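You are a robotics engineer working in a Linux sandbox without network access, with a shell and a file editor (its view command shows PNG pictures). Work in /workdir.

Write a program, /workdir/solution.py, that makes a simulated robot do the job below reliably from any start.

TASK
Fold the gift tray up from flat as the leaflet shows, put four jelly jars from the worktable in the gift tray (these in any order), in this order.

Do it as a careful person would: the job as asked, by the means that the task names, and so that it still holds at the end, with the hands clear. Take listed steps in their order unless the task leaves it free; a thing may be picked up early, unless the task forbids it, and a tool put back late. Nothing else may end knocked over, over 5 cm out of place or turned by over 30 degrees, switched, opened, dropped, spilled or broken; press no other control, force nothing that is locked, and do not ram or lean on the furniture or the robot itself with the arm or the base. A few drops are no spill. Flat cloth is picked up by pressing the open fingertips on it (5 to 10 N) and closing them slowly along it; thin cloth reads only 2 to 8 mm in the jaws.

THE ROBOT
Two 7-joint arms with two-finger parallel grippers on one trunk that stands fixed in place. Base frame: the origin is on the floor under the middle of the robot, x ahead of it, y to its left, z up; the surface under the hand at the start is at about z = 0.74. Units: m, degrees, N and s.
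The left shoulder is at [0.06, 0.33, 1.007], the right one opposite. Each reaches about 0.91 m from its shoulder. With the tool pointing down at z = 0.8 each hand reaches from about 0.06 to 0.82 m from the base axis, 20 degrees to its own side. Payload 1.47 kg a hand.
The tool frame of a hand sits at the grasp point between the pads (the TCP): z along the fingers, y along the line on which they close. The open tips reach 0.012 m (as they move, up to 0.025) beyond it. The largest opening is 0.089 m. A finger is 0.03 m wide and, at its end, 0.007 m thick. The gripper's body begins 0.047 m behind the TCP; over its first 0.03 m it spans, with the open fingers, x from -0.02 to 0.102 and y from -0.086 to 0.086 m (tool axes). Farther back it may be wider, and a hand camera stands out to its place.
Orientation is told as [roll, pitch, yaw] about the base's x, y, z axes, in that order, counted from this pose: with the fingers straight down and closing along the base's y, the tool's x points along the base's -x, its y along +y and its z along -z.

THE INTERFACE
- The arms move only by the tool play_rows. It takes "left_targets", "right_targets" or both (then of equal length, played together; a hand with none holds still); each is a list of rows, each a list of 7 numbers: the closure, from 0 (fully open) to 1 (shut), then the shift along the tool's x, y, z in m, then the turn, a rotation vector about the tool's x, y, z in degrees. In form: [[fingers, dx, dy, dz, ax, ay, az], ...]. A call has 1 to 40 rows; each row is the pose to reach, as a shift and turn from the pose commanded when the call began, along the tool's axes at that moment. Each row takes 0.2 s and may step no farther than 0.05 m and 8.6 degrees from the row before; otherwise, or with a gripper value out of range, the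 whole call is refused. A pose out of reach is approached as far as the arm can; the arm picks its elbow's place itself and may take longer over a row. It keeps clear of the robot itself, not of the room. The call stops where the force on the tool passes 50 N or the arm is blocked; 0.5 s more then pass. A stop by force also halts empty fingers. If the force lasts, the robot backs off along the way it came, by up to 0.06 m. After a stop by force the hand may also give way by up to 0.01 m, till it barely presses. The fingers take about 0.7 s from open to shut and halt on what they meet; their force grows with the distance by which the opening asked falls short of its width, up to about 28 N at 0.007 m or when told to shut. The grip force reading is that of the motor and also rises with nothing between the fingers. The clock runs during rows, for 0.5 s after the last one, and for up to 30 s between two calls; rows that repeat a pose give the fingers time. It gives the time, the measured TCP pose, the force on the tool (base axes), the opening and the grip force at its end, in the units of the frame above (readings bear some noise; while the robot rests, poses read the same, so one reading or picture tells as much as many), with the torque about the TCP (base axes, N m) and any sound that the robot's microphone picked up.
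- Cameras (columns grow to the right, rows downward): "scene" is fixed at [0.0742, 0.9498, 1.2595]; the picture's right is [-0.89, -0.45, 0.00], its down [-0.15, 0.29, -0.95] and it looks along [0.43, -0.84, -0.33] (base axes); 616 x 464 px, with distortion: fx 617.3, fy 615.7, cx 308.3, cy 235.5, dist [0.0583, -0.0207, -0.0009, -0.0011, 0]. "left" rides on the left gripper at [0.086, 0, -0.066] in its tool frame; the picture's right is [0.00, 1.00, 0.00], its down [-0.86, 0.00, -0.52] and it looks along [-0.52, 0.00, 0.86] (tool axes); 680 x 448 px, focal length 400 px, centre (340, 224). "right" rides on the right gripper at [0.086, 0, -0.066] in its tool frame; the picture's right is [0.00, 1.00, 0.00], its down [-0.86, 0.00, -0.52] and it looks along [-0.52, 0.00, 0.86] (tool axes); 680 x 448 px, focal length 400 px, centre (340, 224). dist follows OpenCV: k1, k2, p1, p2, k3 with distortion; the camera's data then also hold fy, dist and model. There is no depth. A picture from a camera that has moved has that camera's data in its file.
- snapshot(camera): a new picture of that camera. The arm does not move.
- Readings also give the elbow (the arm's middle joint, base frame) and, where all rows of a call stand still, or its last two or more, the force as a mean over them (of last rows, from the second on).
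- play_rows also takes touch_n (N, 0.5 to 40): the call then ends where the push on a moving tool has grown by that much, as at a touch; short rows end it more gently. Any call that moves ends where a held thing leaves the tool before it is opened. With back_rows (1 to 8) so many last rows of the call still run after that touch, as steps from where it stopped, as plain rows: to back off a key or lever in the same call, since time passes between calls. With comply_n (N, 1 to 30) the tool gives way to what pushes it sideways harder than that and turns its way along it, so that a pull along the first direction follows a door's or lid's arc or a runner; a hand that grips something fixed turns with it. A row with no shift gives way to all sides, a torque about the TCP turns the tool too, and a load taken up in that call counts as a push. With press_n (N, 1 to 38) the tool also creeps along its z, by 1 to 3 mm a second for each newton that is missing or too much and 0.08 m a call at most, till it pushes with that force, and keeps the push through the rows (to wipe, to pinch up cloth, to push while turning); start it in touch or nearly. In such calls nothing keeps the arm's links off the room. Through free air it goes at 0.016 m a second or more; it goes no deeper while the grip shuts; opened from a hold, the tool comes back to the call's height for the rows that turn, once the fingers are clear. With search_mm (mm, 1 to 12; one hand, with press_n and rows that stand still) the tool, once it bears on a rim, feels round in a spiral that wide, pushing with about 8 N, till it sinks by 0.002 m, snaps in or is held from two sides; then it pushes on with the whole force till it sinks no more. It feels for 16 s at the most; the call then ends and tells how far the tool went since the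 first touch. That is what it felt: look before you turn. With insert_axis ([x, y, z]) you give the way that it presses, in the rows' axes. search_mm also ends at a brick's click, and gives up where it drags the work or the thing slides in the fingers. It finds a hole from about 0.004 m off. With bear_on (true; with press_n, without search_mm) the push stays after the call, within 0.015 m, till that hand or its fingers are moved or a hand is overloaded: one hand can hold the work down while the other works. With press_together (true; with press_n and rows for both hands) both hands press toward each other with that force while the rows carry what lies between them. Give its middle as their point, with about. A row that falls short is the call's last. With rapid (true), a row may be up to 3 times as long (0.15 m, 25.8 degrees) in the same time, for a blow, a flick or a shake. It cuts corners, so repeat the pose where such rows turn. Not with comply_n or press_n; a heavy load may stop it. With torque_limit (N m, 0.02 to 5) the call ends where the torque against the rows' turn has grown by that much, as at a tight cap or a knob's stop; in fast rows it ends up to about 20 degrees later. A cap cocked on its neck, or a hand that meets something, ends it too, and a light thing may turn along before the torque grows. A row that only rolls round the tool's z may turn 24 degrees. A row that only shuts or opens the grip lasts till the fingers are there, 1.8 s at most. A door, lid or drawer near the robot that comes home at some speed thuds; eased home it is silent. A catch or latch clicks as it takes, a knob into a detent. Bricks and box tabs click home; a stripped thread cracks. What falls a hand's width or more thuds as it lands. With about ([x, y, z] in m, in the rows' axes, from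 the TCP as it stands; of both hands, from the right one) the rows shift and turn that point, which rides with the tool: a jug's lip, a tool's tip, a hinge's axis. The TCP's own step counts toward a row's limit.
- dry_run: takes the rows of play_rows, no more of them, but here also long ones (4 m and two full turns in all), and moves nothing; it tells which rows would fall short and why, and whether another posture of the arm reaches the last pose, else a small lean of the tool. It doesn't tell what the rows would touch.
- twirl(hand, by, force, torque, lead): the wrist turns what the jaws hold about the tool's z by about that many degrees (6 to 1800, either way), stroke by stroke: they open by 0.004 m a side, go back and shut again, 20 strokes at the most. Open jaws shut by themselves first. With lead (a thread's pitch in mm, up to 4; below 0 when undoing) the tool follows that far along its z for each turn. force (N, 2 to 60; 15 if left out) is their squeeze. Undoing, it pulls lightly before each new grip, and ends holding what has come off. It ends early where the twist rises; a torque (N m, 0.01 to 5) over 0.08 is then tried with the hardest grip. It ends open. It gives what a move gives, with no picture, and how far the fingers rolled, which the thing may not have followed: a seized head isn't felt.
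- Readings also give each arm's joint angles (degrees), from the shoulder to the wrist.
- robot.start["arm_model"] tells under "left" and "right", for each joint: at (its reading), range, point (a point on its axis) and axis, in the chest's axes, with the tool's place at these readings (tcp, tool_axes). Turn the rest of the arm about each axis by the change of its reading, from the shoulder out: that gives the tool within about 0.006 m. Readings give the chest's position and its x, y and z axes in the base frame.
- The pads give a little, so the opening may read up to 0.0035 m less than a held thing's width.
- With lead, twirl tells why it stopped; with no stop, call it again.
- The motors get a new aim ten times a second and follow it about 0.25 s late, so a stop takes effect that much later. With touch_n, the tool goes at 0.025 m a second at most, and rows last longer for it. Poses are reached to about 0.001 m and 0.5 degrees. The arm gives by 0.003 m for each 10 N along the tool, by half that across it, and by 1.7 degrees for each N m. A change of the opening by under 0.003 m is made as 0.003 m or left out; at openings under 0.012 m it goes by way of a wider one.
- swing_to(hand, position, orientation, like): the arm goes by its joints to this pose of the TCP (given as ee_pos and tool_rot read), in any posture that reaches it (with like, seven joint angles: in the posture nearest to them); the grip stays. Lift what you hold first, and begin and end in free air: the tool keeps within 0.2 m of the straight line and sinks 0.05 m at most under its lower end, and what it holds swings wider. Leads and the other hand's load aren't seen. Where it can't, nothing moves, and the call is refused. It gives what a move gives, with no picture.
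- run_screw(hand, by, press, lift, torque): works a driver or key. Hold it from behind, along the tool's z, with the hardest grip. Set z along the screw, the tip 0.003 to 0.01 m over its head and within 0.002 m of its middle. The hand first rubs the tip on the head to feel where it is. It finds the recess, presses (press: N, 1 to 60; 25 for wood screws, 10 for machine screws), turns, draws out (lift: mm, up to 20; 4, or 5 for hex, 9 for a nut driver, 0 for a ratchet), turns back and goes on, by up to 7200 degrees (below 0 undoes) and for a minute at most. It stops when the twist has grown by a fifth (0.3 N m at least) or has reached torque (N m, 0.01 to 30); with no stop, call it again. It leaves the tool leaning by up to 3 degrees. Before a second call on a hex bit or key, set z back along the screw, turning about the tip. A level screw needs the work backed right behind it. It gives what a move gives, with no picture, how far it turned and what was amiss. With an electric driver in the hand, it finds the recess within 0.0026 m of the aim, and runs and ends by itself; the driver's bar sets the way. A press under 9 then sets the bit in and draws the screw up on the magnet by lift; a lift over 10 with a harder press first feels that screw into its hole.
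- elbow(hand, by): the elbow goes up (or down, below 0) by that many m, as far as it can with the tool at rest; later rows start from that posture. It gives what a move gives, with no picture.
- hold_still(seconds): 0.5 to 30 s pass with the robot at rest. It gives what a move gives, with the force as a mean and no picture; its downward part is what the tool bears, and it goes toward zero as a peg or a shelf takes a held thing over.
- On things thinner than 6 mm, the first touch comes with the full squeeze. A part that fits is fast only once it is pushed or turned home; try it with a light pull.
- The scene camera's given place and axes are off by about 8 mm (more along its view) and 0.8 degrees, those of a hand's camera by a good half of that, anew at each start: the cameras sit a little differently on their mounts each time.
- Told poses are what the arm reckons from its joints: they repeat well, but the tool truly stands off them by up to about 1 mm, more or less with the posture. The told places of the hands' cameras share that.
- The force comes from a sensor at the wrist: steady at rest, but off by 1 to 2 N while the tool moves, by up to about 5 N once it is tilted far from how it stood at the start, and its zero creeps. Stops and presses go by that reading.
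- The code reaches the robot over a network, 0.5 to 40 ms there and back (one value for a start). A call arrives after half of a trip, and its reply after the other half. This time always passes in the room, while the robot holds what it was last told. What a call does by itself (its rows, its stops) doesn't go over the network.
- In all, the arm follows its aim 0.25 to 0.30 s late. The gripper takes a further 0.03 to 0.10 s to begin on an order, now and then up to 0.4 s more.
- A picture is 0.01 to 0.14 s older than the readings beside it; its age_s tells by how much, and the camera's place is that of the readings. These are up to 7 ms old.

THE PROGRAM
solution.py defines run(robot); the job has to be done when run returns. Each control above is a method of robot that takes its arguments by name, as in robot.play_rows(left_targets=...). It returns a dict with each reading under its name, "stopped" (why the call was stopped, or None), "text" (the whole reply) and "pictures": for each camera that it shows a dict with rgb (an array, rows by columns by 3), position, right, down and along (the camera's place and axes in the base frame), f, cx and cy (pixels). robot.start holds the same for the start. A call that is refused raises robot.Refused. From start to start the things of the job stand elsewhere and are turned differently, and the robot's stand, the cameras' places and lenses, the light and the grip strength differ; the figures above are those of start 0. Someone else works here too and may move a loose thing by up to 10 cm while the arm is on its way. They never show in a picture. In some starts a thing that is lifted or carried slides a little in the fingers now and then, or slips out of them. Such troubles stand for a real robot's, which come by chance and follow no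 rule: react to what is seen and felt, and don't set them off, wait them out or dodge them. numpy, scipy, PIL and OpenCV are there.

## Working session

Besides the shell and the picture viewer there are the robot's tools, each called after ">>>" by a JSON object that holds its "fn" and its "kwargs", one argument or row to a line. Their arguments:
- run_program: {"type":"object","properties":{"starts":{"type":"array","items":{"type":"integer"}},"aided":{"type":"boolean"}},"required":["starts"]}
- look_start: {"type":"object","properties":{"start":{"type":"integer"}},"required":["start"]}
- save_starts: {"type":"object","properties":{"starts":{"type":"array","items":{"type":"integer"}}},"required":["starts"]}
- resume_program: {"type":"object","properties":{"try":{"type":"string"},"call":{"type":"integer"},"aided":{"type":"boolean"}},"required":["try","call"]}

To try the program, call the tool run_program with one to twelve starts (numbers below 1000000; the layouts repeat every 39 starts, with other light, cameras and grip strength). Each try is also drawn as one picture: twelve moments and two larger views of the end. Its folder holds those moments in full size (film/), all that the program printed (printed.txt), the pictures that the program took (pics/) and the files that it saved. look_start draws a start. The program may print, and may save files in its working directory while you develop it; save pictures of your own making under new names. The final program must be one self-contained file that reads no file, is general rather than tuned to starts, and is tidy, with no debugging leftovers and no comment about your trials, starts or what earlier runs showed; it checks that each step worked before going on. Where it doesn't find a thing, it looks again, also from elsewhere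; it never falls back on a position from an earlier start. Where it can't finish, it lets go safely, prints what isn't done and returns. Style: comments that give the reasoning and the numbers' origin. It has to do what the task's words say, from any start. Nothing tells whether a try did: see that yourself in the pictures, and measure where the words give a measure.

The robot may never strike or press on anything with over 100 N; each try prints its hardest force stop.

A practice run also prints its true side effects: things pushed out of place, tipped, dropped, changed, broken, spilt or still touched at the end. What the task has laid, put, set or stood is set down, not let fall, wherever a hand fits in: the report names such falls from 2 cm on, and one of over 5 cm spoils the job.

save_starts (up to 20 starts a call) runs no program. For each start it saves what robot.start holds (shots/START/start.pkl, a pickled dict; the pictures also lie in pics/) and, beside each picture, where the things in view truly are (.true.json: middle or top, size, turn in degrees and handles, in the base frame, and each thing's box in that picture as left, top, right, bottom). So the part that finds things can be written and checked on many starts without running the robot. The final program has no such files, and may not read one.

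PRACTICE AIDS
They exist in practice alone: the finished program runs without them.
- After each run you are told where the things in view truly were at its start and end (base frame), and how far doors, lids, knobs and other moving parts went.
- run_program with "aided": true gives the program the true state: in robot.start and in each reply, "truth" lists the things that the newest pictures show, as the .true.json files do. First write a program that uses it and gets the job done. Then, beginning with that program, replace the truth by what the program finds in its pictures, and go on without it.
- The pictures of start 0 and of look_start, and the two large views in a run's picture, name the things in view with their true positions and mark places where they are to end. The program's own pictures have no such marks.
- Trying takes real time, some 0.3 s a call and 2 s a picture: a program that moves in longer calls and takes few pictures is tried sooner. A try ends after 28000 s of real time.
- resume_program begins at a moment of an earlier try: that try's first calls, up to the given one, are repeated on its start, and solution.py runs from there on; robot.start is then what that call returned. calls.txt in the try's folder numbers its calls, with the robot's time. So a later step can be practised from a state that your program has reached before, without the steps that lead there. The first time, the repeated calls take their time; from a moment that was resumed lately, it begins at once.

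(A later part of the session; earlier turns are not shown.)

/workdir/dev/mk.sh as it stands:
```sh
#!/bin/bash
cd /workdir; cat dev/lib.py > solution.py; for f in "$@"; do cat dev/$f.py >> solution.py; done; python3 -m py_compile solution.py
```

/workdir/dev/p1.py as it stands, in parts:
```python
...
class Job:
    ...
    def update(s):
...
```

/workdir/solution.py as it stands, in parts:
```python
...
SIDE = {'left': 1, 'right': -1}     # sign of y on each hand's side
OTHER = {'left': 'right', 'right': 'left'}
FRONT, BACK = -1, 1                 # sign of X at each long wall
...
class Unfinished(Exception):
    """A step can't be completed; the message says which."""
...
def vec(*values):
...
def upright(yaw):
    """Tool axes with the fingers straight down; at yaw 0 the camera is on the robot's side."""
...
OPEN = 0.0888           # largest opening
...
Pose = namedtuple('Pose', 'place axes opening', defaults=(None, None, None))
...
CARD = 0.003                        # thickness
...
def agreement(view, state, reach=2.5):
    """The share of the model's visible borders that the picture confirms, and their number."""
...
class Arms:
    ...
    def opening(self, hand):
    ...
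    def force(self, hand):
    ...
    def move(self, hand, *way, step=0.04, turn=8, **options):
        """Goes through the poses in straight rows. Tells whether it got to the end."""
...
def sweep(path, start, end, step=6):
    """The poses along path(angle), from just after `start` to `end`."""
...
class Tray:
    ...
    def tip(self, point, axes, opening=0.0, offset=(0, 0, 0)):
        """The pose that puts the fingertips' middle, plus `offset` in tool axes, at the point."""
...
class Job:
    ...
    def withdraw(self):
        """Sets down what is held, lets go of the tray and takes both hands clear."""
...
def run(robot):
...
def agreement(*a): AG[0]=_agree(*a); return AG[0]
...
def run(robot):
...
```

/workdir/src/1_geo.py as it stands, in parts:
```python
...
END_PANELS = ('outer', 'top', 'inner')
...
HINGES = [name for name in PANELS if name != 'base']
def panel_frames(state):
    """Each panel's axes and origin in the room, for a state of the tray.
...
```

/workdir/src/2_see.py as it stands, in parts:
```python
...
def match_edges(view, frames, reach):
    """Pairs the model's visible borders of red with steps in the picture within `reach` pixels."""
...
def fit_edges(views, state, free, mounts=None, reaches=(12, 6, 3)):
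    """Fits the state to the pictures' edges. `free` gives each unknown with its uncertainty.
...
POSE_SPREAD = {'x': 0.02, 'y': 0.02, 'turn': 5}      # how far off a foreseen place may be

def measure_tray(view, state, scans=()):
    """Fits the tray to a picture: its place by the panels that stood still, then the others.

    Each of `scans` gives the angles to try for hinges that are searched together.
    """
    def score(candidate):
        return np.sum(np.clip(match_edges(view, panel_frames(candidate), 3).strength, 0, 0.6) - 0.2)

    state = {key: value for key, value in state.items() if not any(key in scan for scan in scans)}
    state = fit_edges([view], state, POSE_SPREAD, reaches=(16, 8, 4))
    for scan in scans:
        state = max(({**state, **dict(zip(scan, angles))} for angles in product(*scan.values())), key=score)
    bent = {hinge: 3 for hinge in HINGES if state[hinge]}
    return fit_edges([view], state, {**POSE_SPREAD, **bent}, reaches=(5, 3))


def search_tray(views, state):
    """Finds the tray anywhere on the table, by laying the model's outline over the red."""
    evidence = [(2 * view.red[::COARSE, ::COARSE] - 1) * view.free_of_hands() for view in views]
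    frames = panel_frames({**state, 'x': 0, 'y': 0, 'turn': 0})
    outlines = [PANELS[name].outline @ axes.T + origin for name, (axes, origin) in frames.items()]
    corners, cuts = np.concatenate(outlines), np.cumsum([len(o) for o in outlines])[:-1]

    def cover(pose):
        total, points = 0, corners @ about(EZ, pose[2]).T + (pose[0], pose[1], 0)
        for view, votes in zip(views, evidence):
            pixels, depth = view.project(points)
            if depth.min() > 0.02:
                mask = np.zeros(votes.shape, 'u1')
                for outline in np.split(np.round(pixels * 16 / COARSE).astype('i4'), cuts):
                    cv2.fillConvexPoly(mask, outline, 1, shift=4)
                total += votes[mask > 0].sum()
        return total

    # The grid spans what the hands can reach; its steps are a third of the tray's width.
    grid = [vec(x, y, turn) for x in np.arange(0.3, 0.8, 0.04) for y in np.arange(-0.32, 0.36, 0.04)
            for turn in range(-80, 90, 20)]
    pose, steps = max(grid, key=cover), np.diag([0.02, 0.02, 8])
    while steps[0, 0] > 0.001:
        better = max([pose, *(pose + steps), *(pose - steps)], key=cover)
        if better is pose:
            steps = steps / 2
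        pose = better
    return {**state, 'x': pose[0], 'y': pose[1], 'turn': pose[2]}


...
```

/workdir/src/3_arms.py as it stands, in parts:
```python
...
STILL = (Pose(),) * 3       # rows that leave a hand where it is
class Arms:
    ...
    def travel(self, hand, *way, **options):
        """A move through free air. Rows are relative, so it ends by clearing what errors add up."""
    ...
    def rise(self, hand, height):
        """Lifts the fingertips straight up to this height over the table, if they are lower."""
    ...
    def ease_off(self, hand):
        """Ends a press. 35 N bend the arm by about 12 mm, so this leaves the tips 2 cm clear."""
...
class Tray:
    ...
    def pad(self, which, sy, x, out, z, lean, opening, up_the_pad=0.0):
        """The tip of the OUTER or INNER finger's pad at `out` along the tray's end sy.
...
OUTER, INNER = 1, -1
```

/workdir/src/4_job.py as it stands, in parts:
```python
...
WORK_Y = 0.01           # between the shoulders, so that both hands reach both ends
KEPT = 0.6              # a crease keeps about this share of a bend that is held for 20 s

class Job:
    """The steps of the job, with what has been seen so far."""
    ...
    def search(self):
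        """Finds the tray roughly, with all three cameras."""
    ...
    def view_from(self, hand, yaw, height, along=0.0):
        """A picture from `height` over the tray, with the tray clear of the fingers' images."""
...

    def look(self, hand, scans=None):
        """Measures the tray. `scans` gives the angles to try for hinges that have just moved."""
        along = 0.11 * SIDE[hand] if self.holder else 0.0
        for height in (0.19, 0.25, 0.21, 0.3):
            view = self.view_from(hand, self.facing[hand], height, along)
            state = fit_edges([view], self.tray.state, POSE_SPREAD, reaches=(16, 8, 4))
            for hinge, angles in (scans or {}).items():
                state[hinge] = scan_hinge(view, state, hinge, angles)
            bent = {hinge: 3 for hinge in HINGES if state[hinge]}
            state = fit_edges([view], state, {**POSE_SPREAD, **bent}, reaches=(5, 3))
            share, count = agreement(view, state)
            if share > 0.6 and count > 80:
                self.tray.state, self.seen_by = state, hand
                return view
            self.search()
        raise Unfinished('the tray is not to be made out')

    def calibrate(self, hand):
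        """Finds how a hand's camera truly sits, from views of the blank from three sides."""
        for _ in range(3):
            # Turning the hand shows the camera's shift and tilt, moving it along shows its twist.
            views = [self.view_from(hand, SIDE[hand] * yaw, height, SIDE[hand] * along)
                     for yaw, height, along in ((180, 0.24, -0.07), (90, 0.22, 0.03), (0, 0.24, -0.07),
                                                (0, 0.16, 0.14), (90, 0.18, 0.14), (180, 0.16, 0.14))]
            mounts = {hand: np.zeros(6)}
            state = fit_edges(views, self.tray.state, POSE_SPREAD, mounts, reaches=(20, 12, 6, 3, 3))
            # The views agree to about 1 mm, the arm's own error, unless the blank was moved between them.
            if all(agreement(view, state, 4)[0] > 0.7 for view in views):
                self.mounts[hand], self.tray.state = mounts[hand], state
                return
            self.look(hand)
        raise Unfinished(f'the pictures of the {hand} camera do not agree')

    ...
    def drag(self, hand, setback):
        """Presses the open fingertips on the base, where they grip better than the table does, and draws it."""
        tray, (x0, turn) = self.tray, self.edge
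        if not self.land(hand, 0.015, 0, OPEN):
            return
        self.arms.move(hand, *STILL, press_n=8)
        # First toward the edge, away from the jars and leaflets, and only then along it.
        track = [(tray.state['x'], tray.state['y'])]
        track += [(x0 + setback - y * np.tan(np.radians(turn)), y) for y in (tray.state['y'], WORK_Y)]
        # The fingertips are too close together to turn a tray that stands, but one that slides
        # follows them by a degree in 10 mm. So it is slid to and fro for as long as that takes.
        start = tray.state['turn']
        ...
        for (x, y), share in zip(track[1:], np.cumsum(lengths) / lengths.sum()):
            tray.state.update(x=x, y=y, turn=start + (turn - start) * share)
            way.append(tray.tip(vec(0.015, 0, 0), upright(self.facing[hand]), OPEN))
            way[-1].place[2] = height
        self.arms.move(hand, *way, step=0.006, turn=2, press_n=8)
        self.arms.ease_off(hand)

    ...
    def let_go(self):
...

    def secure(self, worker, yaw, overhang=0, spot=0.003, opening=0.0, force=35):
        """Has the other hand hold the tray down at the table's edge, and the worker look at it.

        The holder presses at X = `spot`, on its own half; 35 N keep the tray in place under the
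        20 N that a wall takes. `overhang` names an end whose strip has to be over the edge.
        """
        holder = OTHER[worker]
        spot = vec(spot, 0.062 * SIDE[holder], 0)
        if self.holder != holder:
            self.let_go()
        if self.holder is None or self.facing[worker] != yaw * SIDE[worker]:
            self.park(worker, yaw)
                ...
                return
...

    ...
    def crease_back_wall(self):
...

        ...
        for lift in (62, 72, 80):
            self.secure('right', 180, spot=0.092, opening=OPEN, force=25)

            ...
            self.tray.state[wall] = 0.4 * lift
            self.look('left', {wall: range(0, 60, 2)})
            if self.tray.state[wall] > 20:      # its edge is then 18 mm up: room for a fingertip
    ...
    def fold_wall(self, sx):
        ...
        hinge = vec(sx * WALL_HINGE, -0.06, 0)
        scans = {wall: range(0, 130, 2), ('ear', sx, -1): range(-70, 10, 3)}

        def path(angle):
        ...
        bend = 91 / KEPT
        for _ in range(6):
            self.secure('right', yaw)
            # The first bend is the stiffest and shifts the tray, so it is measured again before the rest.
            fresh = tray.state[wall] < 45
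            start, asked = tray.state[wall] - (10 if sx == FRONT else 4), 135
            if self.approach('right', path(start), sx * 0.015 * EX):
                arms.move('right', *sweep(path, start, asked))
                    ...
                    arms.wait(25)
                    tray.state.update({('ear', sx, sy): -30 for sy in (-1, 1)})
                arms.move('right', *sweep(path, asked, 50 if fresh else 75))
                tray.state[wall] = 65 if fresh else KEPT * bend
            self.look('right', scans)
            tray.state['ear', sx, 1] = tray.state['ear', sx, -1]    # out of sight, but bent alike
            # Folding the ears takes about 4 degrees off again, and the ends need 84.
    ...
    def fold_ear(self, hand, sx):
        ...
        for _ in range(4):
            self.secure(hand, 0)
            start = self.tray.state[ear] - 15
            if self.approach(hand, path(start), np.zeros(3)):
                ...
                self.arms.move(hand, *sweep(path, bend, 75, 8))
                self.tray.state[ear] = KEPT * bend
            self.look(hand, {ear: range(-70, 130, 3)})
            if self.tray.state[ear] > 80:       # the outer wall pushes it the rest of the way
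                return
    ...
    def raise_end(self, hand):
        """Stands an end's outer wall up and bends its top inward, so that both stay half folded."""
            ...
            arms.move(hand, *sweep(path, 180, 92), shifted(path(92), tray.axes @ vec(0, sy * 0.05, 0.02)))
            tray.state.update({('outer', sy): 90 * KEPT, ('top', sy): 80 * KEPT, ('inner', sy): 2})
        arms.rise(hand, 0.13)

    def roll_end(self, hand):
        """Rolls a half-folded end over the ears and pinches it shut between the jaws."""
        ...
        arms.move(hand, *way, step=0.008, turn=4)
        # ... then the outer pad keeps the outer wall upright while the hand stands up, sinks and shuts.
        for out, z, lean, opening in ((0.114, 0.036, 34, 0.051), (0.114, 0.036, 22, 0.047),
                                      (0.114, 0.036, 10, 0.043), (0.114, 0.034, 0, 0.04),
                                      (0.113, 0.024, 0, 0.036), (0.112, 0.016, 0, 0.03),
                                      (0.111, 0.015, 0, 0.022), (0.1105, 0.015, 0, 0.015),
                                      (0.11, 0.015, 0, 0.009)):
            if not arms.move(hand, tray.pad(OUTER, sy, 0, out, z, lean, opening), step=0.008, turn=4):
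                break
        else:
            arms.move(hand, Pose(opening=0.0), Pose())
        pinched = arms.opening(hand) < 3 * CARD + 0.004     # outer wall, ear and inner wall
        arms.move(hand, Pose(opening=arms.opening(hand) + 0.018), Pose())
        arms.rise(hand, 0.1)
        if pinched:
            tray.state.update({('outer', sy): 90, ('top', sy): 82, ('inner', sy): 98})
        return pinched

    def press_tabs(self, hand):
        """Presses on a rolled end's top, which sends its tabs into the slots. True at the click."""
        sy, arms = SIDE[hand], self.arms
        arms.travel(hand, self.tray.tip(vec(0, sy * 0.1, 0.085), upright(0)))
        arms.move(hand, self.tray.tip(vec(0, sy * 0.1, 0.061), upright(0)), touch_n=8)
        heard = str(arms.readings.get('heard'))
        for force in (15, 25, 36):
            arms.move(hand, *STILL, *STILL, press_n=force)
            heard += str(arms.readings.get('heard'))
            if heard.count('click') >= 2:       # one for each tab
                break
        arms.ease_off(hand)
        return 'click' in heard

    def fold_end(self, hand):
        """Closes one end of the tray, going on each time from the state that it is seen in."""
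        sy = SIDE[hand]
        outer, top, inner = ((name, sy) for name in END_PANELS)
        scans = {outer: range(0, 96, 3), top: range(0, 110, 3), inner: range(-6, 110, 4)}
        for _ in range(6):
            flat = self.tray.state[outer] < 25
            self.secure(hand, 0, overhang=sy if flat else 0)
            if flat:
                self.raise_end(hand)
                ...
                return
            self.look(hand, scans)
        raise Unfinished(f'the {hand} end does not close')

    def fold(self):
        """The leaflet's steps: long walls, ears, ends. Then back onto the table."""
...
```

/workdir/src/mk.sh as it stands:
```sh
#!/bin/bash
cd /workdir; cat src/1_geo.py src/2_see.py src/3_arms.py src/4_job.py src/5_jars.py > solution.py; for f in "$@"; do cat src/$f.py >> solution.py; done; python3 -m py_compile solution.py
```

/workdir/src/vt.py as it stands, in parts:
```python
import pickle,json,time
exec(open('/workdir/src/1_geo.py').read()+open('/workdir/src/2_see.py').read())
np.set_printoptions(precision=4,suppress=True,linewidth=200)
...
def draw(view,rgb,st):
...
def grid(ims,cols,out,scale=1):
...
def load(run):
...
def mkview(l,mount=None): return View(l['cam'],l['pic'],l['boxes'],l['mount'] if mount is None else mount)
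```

View /workdir/dev/a.png

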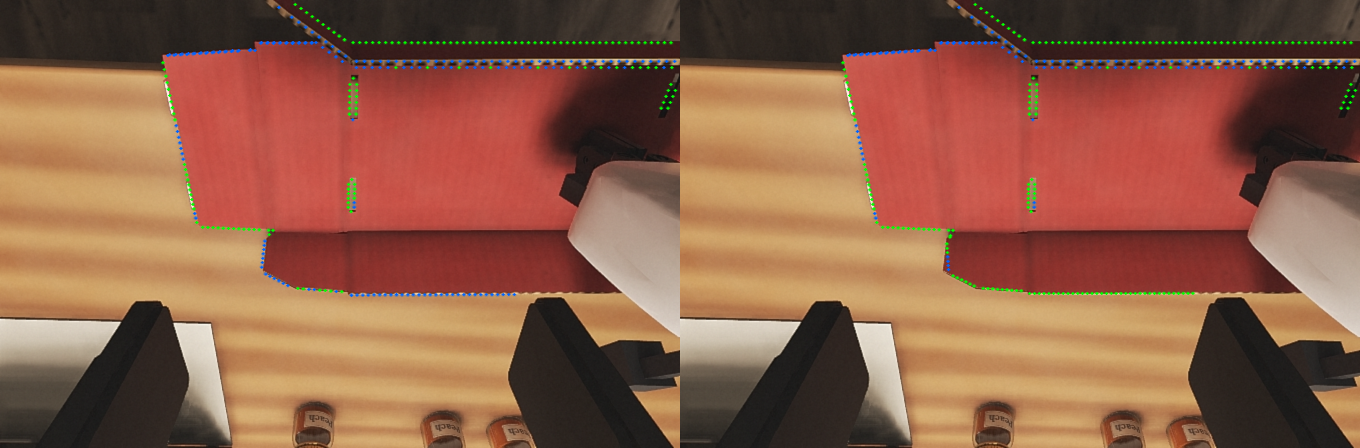

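```bash
cd /workdir && python3 - <<'E'
p='src/4_job.py'; s=open(p).read()
def rep(a,b):
    global s
    assert s.count(a)==1,(s.count(a),a)
    s=s.replace(a,b)
a=s.index("    def look(self, hand, scans=None):"); b=s.index("    def calibrate")
s=s[:a]+'''    def look(self, hand, *scans):
        """Measures the tray. `scans` give the angles to try for hinges that have just moved."""
        along = 0.11 * SIDE[hand] if self.holder else 0.0
        for height in (0.19, 0.25, 0.21, 0.3):
            view = self.view_from(hand, self.facing[hand], height, along)
            state = measure_tray(view, self.tray.state, scans)
            share, count = agreement(view, state)
            if share > 0.6 and count > 80:
                self.tray.state, self.seen_by = state, hand
                return view
            if not self.holder:     # then it may have been moved
                self.search()
        raise Unfinished('the tray is not to be made out')

'''+s[b:]
rep('''            tray.state.update(x=x, y=y, turn=start + (turn - start) * share)
            way.append(tray.tip(vec(0.015, 0, 0), upright(self.facing[hand]), OPEN))
            way[-1].place[2] = height
        self.arms.move(hand, *way, step=0.006, turn=2, press_n=8)
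''','''            # It takes up only 55 to 100 % of the hand's turn, so the hand turns half as far again.
            tray.state.update(x=x, y=y, turn=start + 1.5 * (turn - start) * share)
            way.append(tray.tip(vec(0.015, 0, 0), upright(self.facing[hand]), OPEN))
            way[-1].place[2] = height
        tray.state['turn'] = start + 0.85 * (turn - start)
        self.arms.move(hand, *way, step=0.006, turn=2, press_n=8)
''')
rep('''    def secure(self, worker, yaw, overhang=0, spot=0.003, opening=0.0, force=35):
        """Has the other hand hold the tray down at the table's edge, and the worker look at it.

        The holder presses at X = `spot`, on its own half; 35 N keep the tray in place under the
        20 N that a wall takes. `overhang` names an end whose strip has to be over the edge.
        """
        holder = OTHER[worker]
        spot = vec(spot, 0.062 * SIDE[holder], 0)
        if self.holder != holder:
            self.let_go()
''','''    def secure(self, worker, yaw, force, overhang=0, spot=0.003, opening=0.0):
        """Has the other hand hold the tray down at the table's edge, and the worker look at it.

        The holder presses with `force` at X = `spot`, on its own half of the tray.
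        `overhang` names an end whose strip has to be over the edge.
        """
        holder = OTHER[worker]
        spot = vec(spot, 0.062 * SIDE[holder], 0)
        if self.holder != holder or self.arms.force(holder)[2] < force / 2:     # a force stop ends the press
            self.let_go()
''')
rep("self.secure('right', 180, spot=0.092, opening=OPEN, force=25)","self.secure('right', 180, 25, spot=0.092, opening=OPEN)")
rep("self.look('left', {wall: range(0, 60, 2)})","self.look('left', {wall: range(0, 60, 2)})")
rep("        scans = {wall: range(0, 130, 2), ('ear', sx, -1): range(-70, 10, 3)}\n","")
rep("            self.secure('right', yaw)\n","            self.secure('right', yaw, FIRM_HOLD)\n")
rep('''            start, asked = tray.state[wall] - (10 if sx == FRONT else 4), 135
''','''            start, asked = tray.state[wall] - (10 if sx == FRONT else 4), 135
''')
rep('''                    tray.state.update({('ear', sx, sy): -30 for sy in (-1, 1)})
                arms.move('right', *sweep(path, asked, 50 if fresh else 75))
                tray.state[wall] = 65 if fresh else KEPT * bend
            self.look('right', scans)
''','''                arms.move('right', *sweep(path, asked, 50 if fresh else 75))
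            # From above, a low wall can look like a steep one; but it is never lower than it was.
            self.look('right', {wall: np.arange(start, 130, 2)}, {('ear', sx, -1): range(-70, 10, 3)})
''')
rep("            self.secure(hand, 0)\n","            self.secure(hand, 0, LIGHT_HOLD)\n")
rep('''                self.tray.state[ear] = KEPT * bend
            self.look(hand, {ear: range(-70, 130, 3)})
''','''            self.look(hand, {('wall', sx): range(70, 110, 2)}, {ear: range(-70, 130, 3)})
''')
rep("            tray.state.update({('outer', sy): 90 * KEPT, ('top', sy): 80 * KEPT, ('inner', sy): 2})\n","")
rep('''        if pinched:
            tray.state.update({('outer', sy): 90, ('top', sy): 82, ('inner', sy): 98})
''','')
rep("        pinched = arms.opening(hand) < 3 * CARD + 0.004     # outer wall, ear and inner wall\n","        pinched = abs(arms.opening(hand) - 3 * CARD) < 0.004    # outer wall, ear and inner wall\n")
rep('''        scans = {outer: range(0, 96, 3), top: range(0, 110, 3), inner: range(-6, 110, 4)}
''','')
rep("self.secure(hand, 0, overhang=sy if flat else 0)","self.secure(hand, 0, LIGHT_HOLD, overhang=sy if flat else 0)")
rep("            self.look(hand, scans)\n","            self.look(hand, {outer: range(0, 96, 3)}, {top: range(0, 91, 15), inner: range(-15, 110, 3)})\n")
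rep("KEPT = 0.6 ","""FIRM_HOLD = 35          # keeps the tray in place under the 20 N that a long wall takes
LIGHT_HOLD = 18         # ears and ends take under 10 N, and this leaves room under the stop at 50 N
KEPT = 0.6 """)
open(p,'w').write(s)
E
cat > src/resume.py <<'E'
# usage: resume.py RUN LOOKCALL 'python code using job'  -> builds solution.py that starts from that look's job state
import pickle,sys,glob,subprocess,numpy as np
L=pickle.load(open(glob.glob(f'/workdir/runs/{sys.argv[1]}*/looks.pkl')[0],'rb'))
l=[l for l in L if l['call']>=int(sys.argv[2])][0]; j=l['job']
lit=lambda v: 'np.array(%r)'%(np.asarray(v).tolist(),)
st={k:float(v) for k,v in (l['truth'] or l['state']).items()}
st={**{k:float(v) for k,v in l['state'].items()},**st}
body='\n'.join('        '+x for x in sys.argv[3].split('\n'))
code=f'''
def _run(robot):
    job=Job(robot); NCALL[0]={l['call']-1}
    job.tray.state={st!r}; job.edge={tuple(map(float,l['edge']))!r}; job.facing={j['facing']!r}; job.holder={j['holder']!r}
    job.mounts={{{', '.join('%r:%s'%(k,lit(v)) for k,v in j['mounts'].items())}}}
    job.arms.aim={{{', '.join('%r:Pose(%s,%s,%r)'%(k,lit(v[0]),lit(v[1]),float(v[2])) for k,v in j['aim'].items())}}}
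    try:
{body}
    except (Unfinished, robot.Refused) as trouble: print('Not finished:',trouble)
    job.withdraw()
'''
open('/workdir/src/res.py','w').write(code); subprocess.run(['/workdir/src/mk.sh','dbg','res']); print('resume at call',l['call']-1,l['tag'],l['cam'],j['holder'],j['facing'])
E
python3 src/resume.py 031 253 "job.let_go()
for h in ('left','right'): job.fold_end(h)
job.let_go(); job.park('right',180); job.slide('left', WALL_HINGE + 0.04, 0.012); job.park('left'); job.fill()"; sed -n 250,254p runs/031*/calls.txt | cut -c1-150
```

```text
resume at call 252 fold_end left right {'left': 0, 'right': -180}
250 607.7 s play_rows
251 608.6 s play_rows
252 610.1 s play_rows
253 610.1 s snapshot
254 614.1 s play_rows
```

>>> {"fn": "resume_program", "kwargs": {
  "try": "031_start18",
  "call": 252,
  "aided": true
}}

```text
start 18: the program ran to its end; ended at 933 s after 182 calls; force stops 1, the hardest at 50 N; side effects: none; picture: runs/032_start18/film.png
truly, at the start (base frame, m): gift tray middle [0.586, 0.089, 0.742], turned -129.0 degrees; jelly jar middle [0.778, 0.02, 0.768], turned -95.0 degrees; gift tray inside top [0.589, 0.086, 0.743], turned -129.0 degrees; jelly jar middle [0.772, 0.187, 0.768], turned -71.0 degrees; jelly jar middle [0.767, -0.117, 0.768], turned -114.0 degrees; jelly jar middle [0.784, 0.094, 0.768], turned -106.0 degrees; gift tray front wall middle [0.514, 0.147, 0.742], turned to -0.0 degrees (shut 90.0, open 0.0); gift tray left front ear middle [0.599, 0.251, 0.742], turned to 0.0 degrees (shut 90.0, open 0.0); gift tray right inner wall middle [0.464, -0.062, 0.742], turned to 0.0 degrees (shut 90.0, open 0.0); gift tray right wall top middle [0.482, -0.039, 0.742], turned to -0.0 degrees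 (shut 90.0, open 0.0); gift tray left outer wall middle [0.671, 0.193, 0.741], turned to -0.0 degrees (shut 90.0, open 0.0); gift tray right front ear middle [0.43, 0.042, 0.742], turned to 0.0 degrees (shut 90.0, open 0.0); gift tray left wall top middle [0.69, 0.217, 0.741], turned to 0.0 degrees (shut 90.0, open 0.0); gift tray right outer wall middle [0.501, -0.016, 0.742], turned to 0.0 degrees (shut 90.0, open 0.0); gift tray right back ear middle [0.573, -0.074, 0.741], turned to 0.0 degrees (shut 90.0, open 0.0); gift tray left inner wall middle [0.708, 0.239, 0.741], turned to 0.0 degrees (shut 90.0, open 0.0)
truly, at the end (base frame, m): gift tray middle [0.454, 0.005, 0.741], turned -89.0 degrees; jelly jar middle [0.778, 0.02, 0.768], turned -95.0 degrees; gift tray inside top [0.458, 0.005, 0.743], turned -89.0 degrees; jelly jar middle [0.772, 0.187, 0.768], turned -71.0 degrees; jelly jar middle [0.767, -0.117, 0.768], turned -114.0 degrees; jelly jar middle [0.784, 0.094, 0.768], turned -106.0 degrees; gift tray right wall top middle [0.456, -0.1, 0.794], turned to 94.0 degrees (shut 90.0, open 0.0); gift tray left wall top middle [0.452, 0.11, 0.794], turned to 93.4 degrees (shut 90.0, open 0.0); gift tray right outer wall middle [0.456, -0.104, 0.768], turned to 89.5 degrees (shut 90.0, open 0.0); gift tray right inner wall middle [0.456, -0.096, 0.768], turned to 85.2 degrees (shut 90.0, open 0.0); gift tray right front ear middle [0.419, -0.101, 0.767], turned to 89.6 degrees (shut 90.0, open 0.0); gift tray right back ear middle [0.493, -0.099, 0.767], turned to 89.6 degrees (shut 90.0, open 0.0); gift tray left inner wall middle [0.452, 0.106, 0.768], turned to 85.8 degrees (shut 90.0, open 0.0); gift tray left outer wall middle [0.452, 0.114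, 0.768], turned to 89.5 degrees (shut 90.0, open 0.0); gift tray left back ear middle [0.489, 0.111, 0.767], turned to 89.6 degrees (shut 90.0, open 0.0); gift tray back wall middle [0.521, 0.006, 0.768], turned to 89.5 degrees (shut 90.0, open 0.0)
truly, parts that move: gift tray front wall turns from 90 (shut) to 0 (open) degrees: -0 at the start, -0 to 155 on the way, 89.5 at the end; gift tray left front ear turns from 90 (shut) to 0 (open) degrees: 0 at the start, -59.8 to 148.7 on the way, 89.6 at the end; gift tray right inner wall turns from 90 (shut) to 0 (open) degrees: 0 at the start, 0 to 99.6 on the way, 85.2 at the end; gift tray right wall top turns from 90 (shut) to 0 (open) degrees: -0 at the start, -0 to 99.2 on the way, 94 at the end; gift tray left outer wall turns from 90 (shut) to 0 (open) degrees: -0 at the start, -0 to 90.5 on the way, 89.5 at the end; gift tray right front ear turns from 90 (shut) to 0 (open) degrees: 0 at the start, -59.8 to 149.2 on the way, 89.6 at the end; gift tray left wall top turns from 90 (shut) to 0 (open) degrees: 0 at the start, 0 to 98.6 on the way, 93.4 at the end; gift tray right outer wall turns from 90 (shut) to 0 (open) degrees: 0 at the start, 0 to 90.6 on the way, 89.5 at the end
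   . 258 r 0.98/576 sb29 y9 t0.9(-1 +0 -0.1) w-89 e--89 e-+89 w+88 e+-89/87 e++87 o+50 t+49 i+2
   . 265 l 0.94/420 sb32 y11 t0.9(+0 +1 -0.1) w-87 e--89 e-+89 w+90 e+-89/87 e++86 o+52 t+47 i+2
roll_end['left'] 265-279 t=650 ->True o0.0271
  heard 282 click, click
press_tabs['left'] 279-283 t=655 ->True o0.0000
   . 285 l 0.98/215 sb32 y11 t0.9(+1 +0 -0.1) w-87 e--89 e-+89 w+90 e+-89/87 e++84/90 o+89 t+90/94 i+90/86
fold_end['left'] 254-285 t=656 ->None sb32 y11 t0.9(+1 +0 -0.1) w-87 e--89 e-+89 w+90 e+-89/87 e++84/90 o+89 t+90/94 i+90/86
   . 293 l 0.98/501 sb29 y11 t0.9(-1 +1 -0.1) w-89 e--89 e-+89 w+88 e+-88 e++84/90 o+90 t+88/94 i+91/86
   . 300 r 0.93/357 sb31 y9 t0.5(-0 +0 -0.5) w-88 e--88 e-+89 w+90 e+-88 e++84/90 o+90 t+88/94 i+91/86
raise_end['right'] 300-308 t=726 ->None o0.0499
   . 310 r 0.89/367 sb32 y9 t0.9(+0 +0 -0.1) w-87 e--89 e-+89 w+90 e+-88 e++84/90 o-53 t-56/48 i--10/2 o+90 t+88/94 i+91/86
roll_end['right'] 310-324 t=755 ->False o0.0331
  heard 325 click, click
   . 326 r 0.92/294 sb31 y9 t1.1(-0 +0 +0.1) w-87 e--89 e-+89 w+91 e+-88 e++84/90 o-90 t-0/80 i-100 o+90 t+88/94 i+91/86
roll_end['right'] 326-340 t=781 ->True o0.0271
press_tabs['right'] 340-346 t=790 ->False o0.0000
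   . 349 r 0.91/291 sb31 y9 t1.0(+0 +1 +0.0) w-88 e--89 e-+89 w+91/89 e+-88 e++84/90 o-90 t-0/94 i-107/85 o+90 t+88/94 i+91/86
roll_end['right'] 349-363 t=818 ->True o0.0271
press_tabs['right'] 363-369 t=827 ->False o0.0000
   . 372 r 0.91/290 sb32 y10 t1.1(+1 +2 +0.1) w-88 e--89 e-+89 w+91 e+-88 e++84/90 o-89 t-0/94 i-109/85 o+90 t+88/94 i+91/86
roll_end['right'] 372-386 t=855 ->True o0.0271
  ! 391 press_tabs r [] in row 4 (right hand): the force on the tool passed its limit  [-0.7, -0.4, 3.7]
press_tabs['right'] 386-392 t=864 ->False o0.0000
   . 394 r 0.67/208 sb33 y1 t1.1(+1 -5 +0.1) w-88 e--90 e-+89 w+91 e+-90 e++84/90 o-87/90 t-0/93 i-6/86 o+90 t+88/93 i+91/86
   . 400 l 0.66/316 sb32 y7 t1.0(-0 +1 +0.0) w-90 e--90 e-+89 w+89 e+-90 e++85/90 o-87/90 t-0/93 i-6/86 o+89 t+87/93 i+92/86
   . 407 r 0.67/219 sb33 y8 t1.4(-0 +3 +0.4) w-88 e--90 e-+89 w+91 e+-90 e++85/90 o-88 t-0/93 i-6/86 o+89 t+87/93 i+92/86
roll_end['right'] 407-421 t=912 ->True o0.0271
press_tabs['right'] 421-427 t=921 ->False o0.0000
   . 430 r 0.90/197 sb34 y3 t0.8(+1 -1 -0.2) w-88 e--90 e-+89 w+91 e+-90 e++85/90 o-90 t-91/94 i--3/85 o+89 t+87/93 i+92/86
Not finished: the right end does not close
END 434 calls
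```

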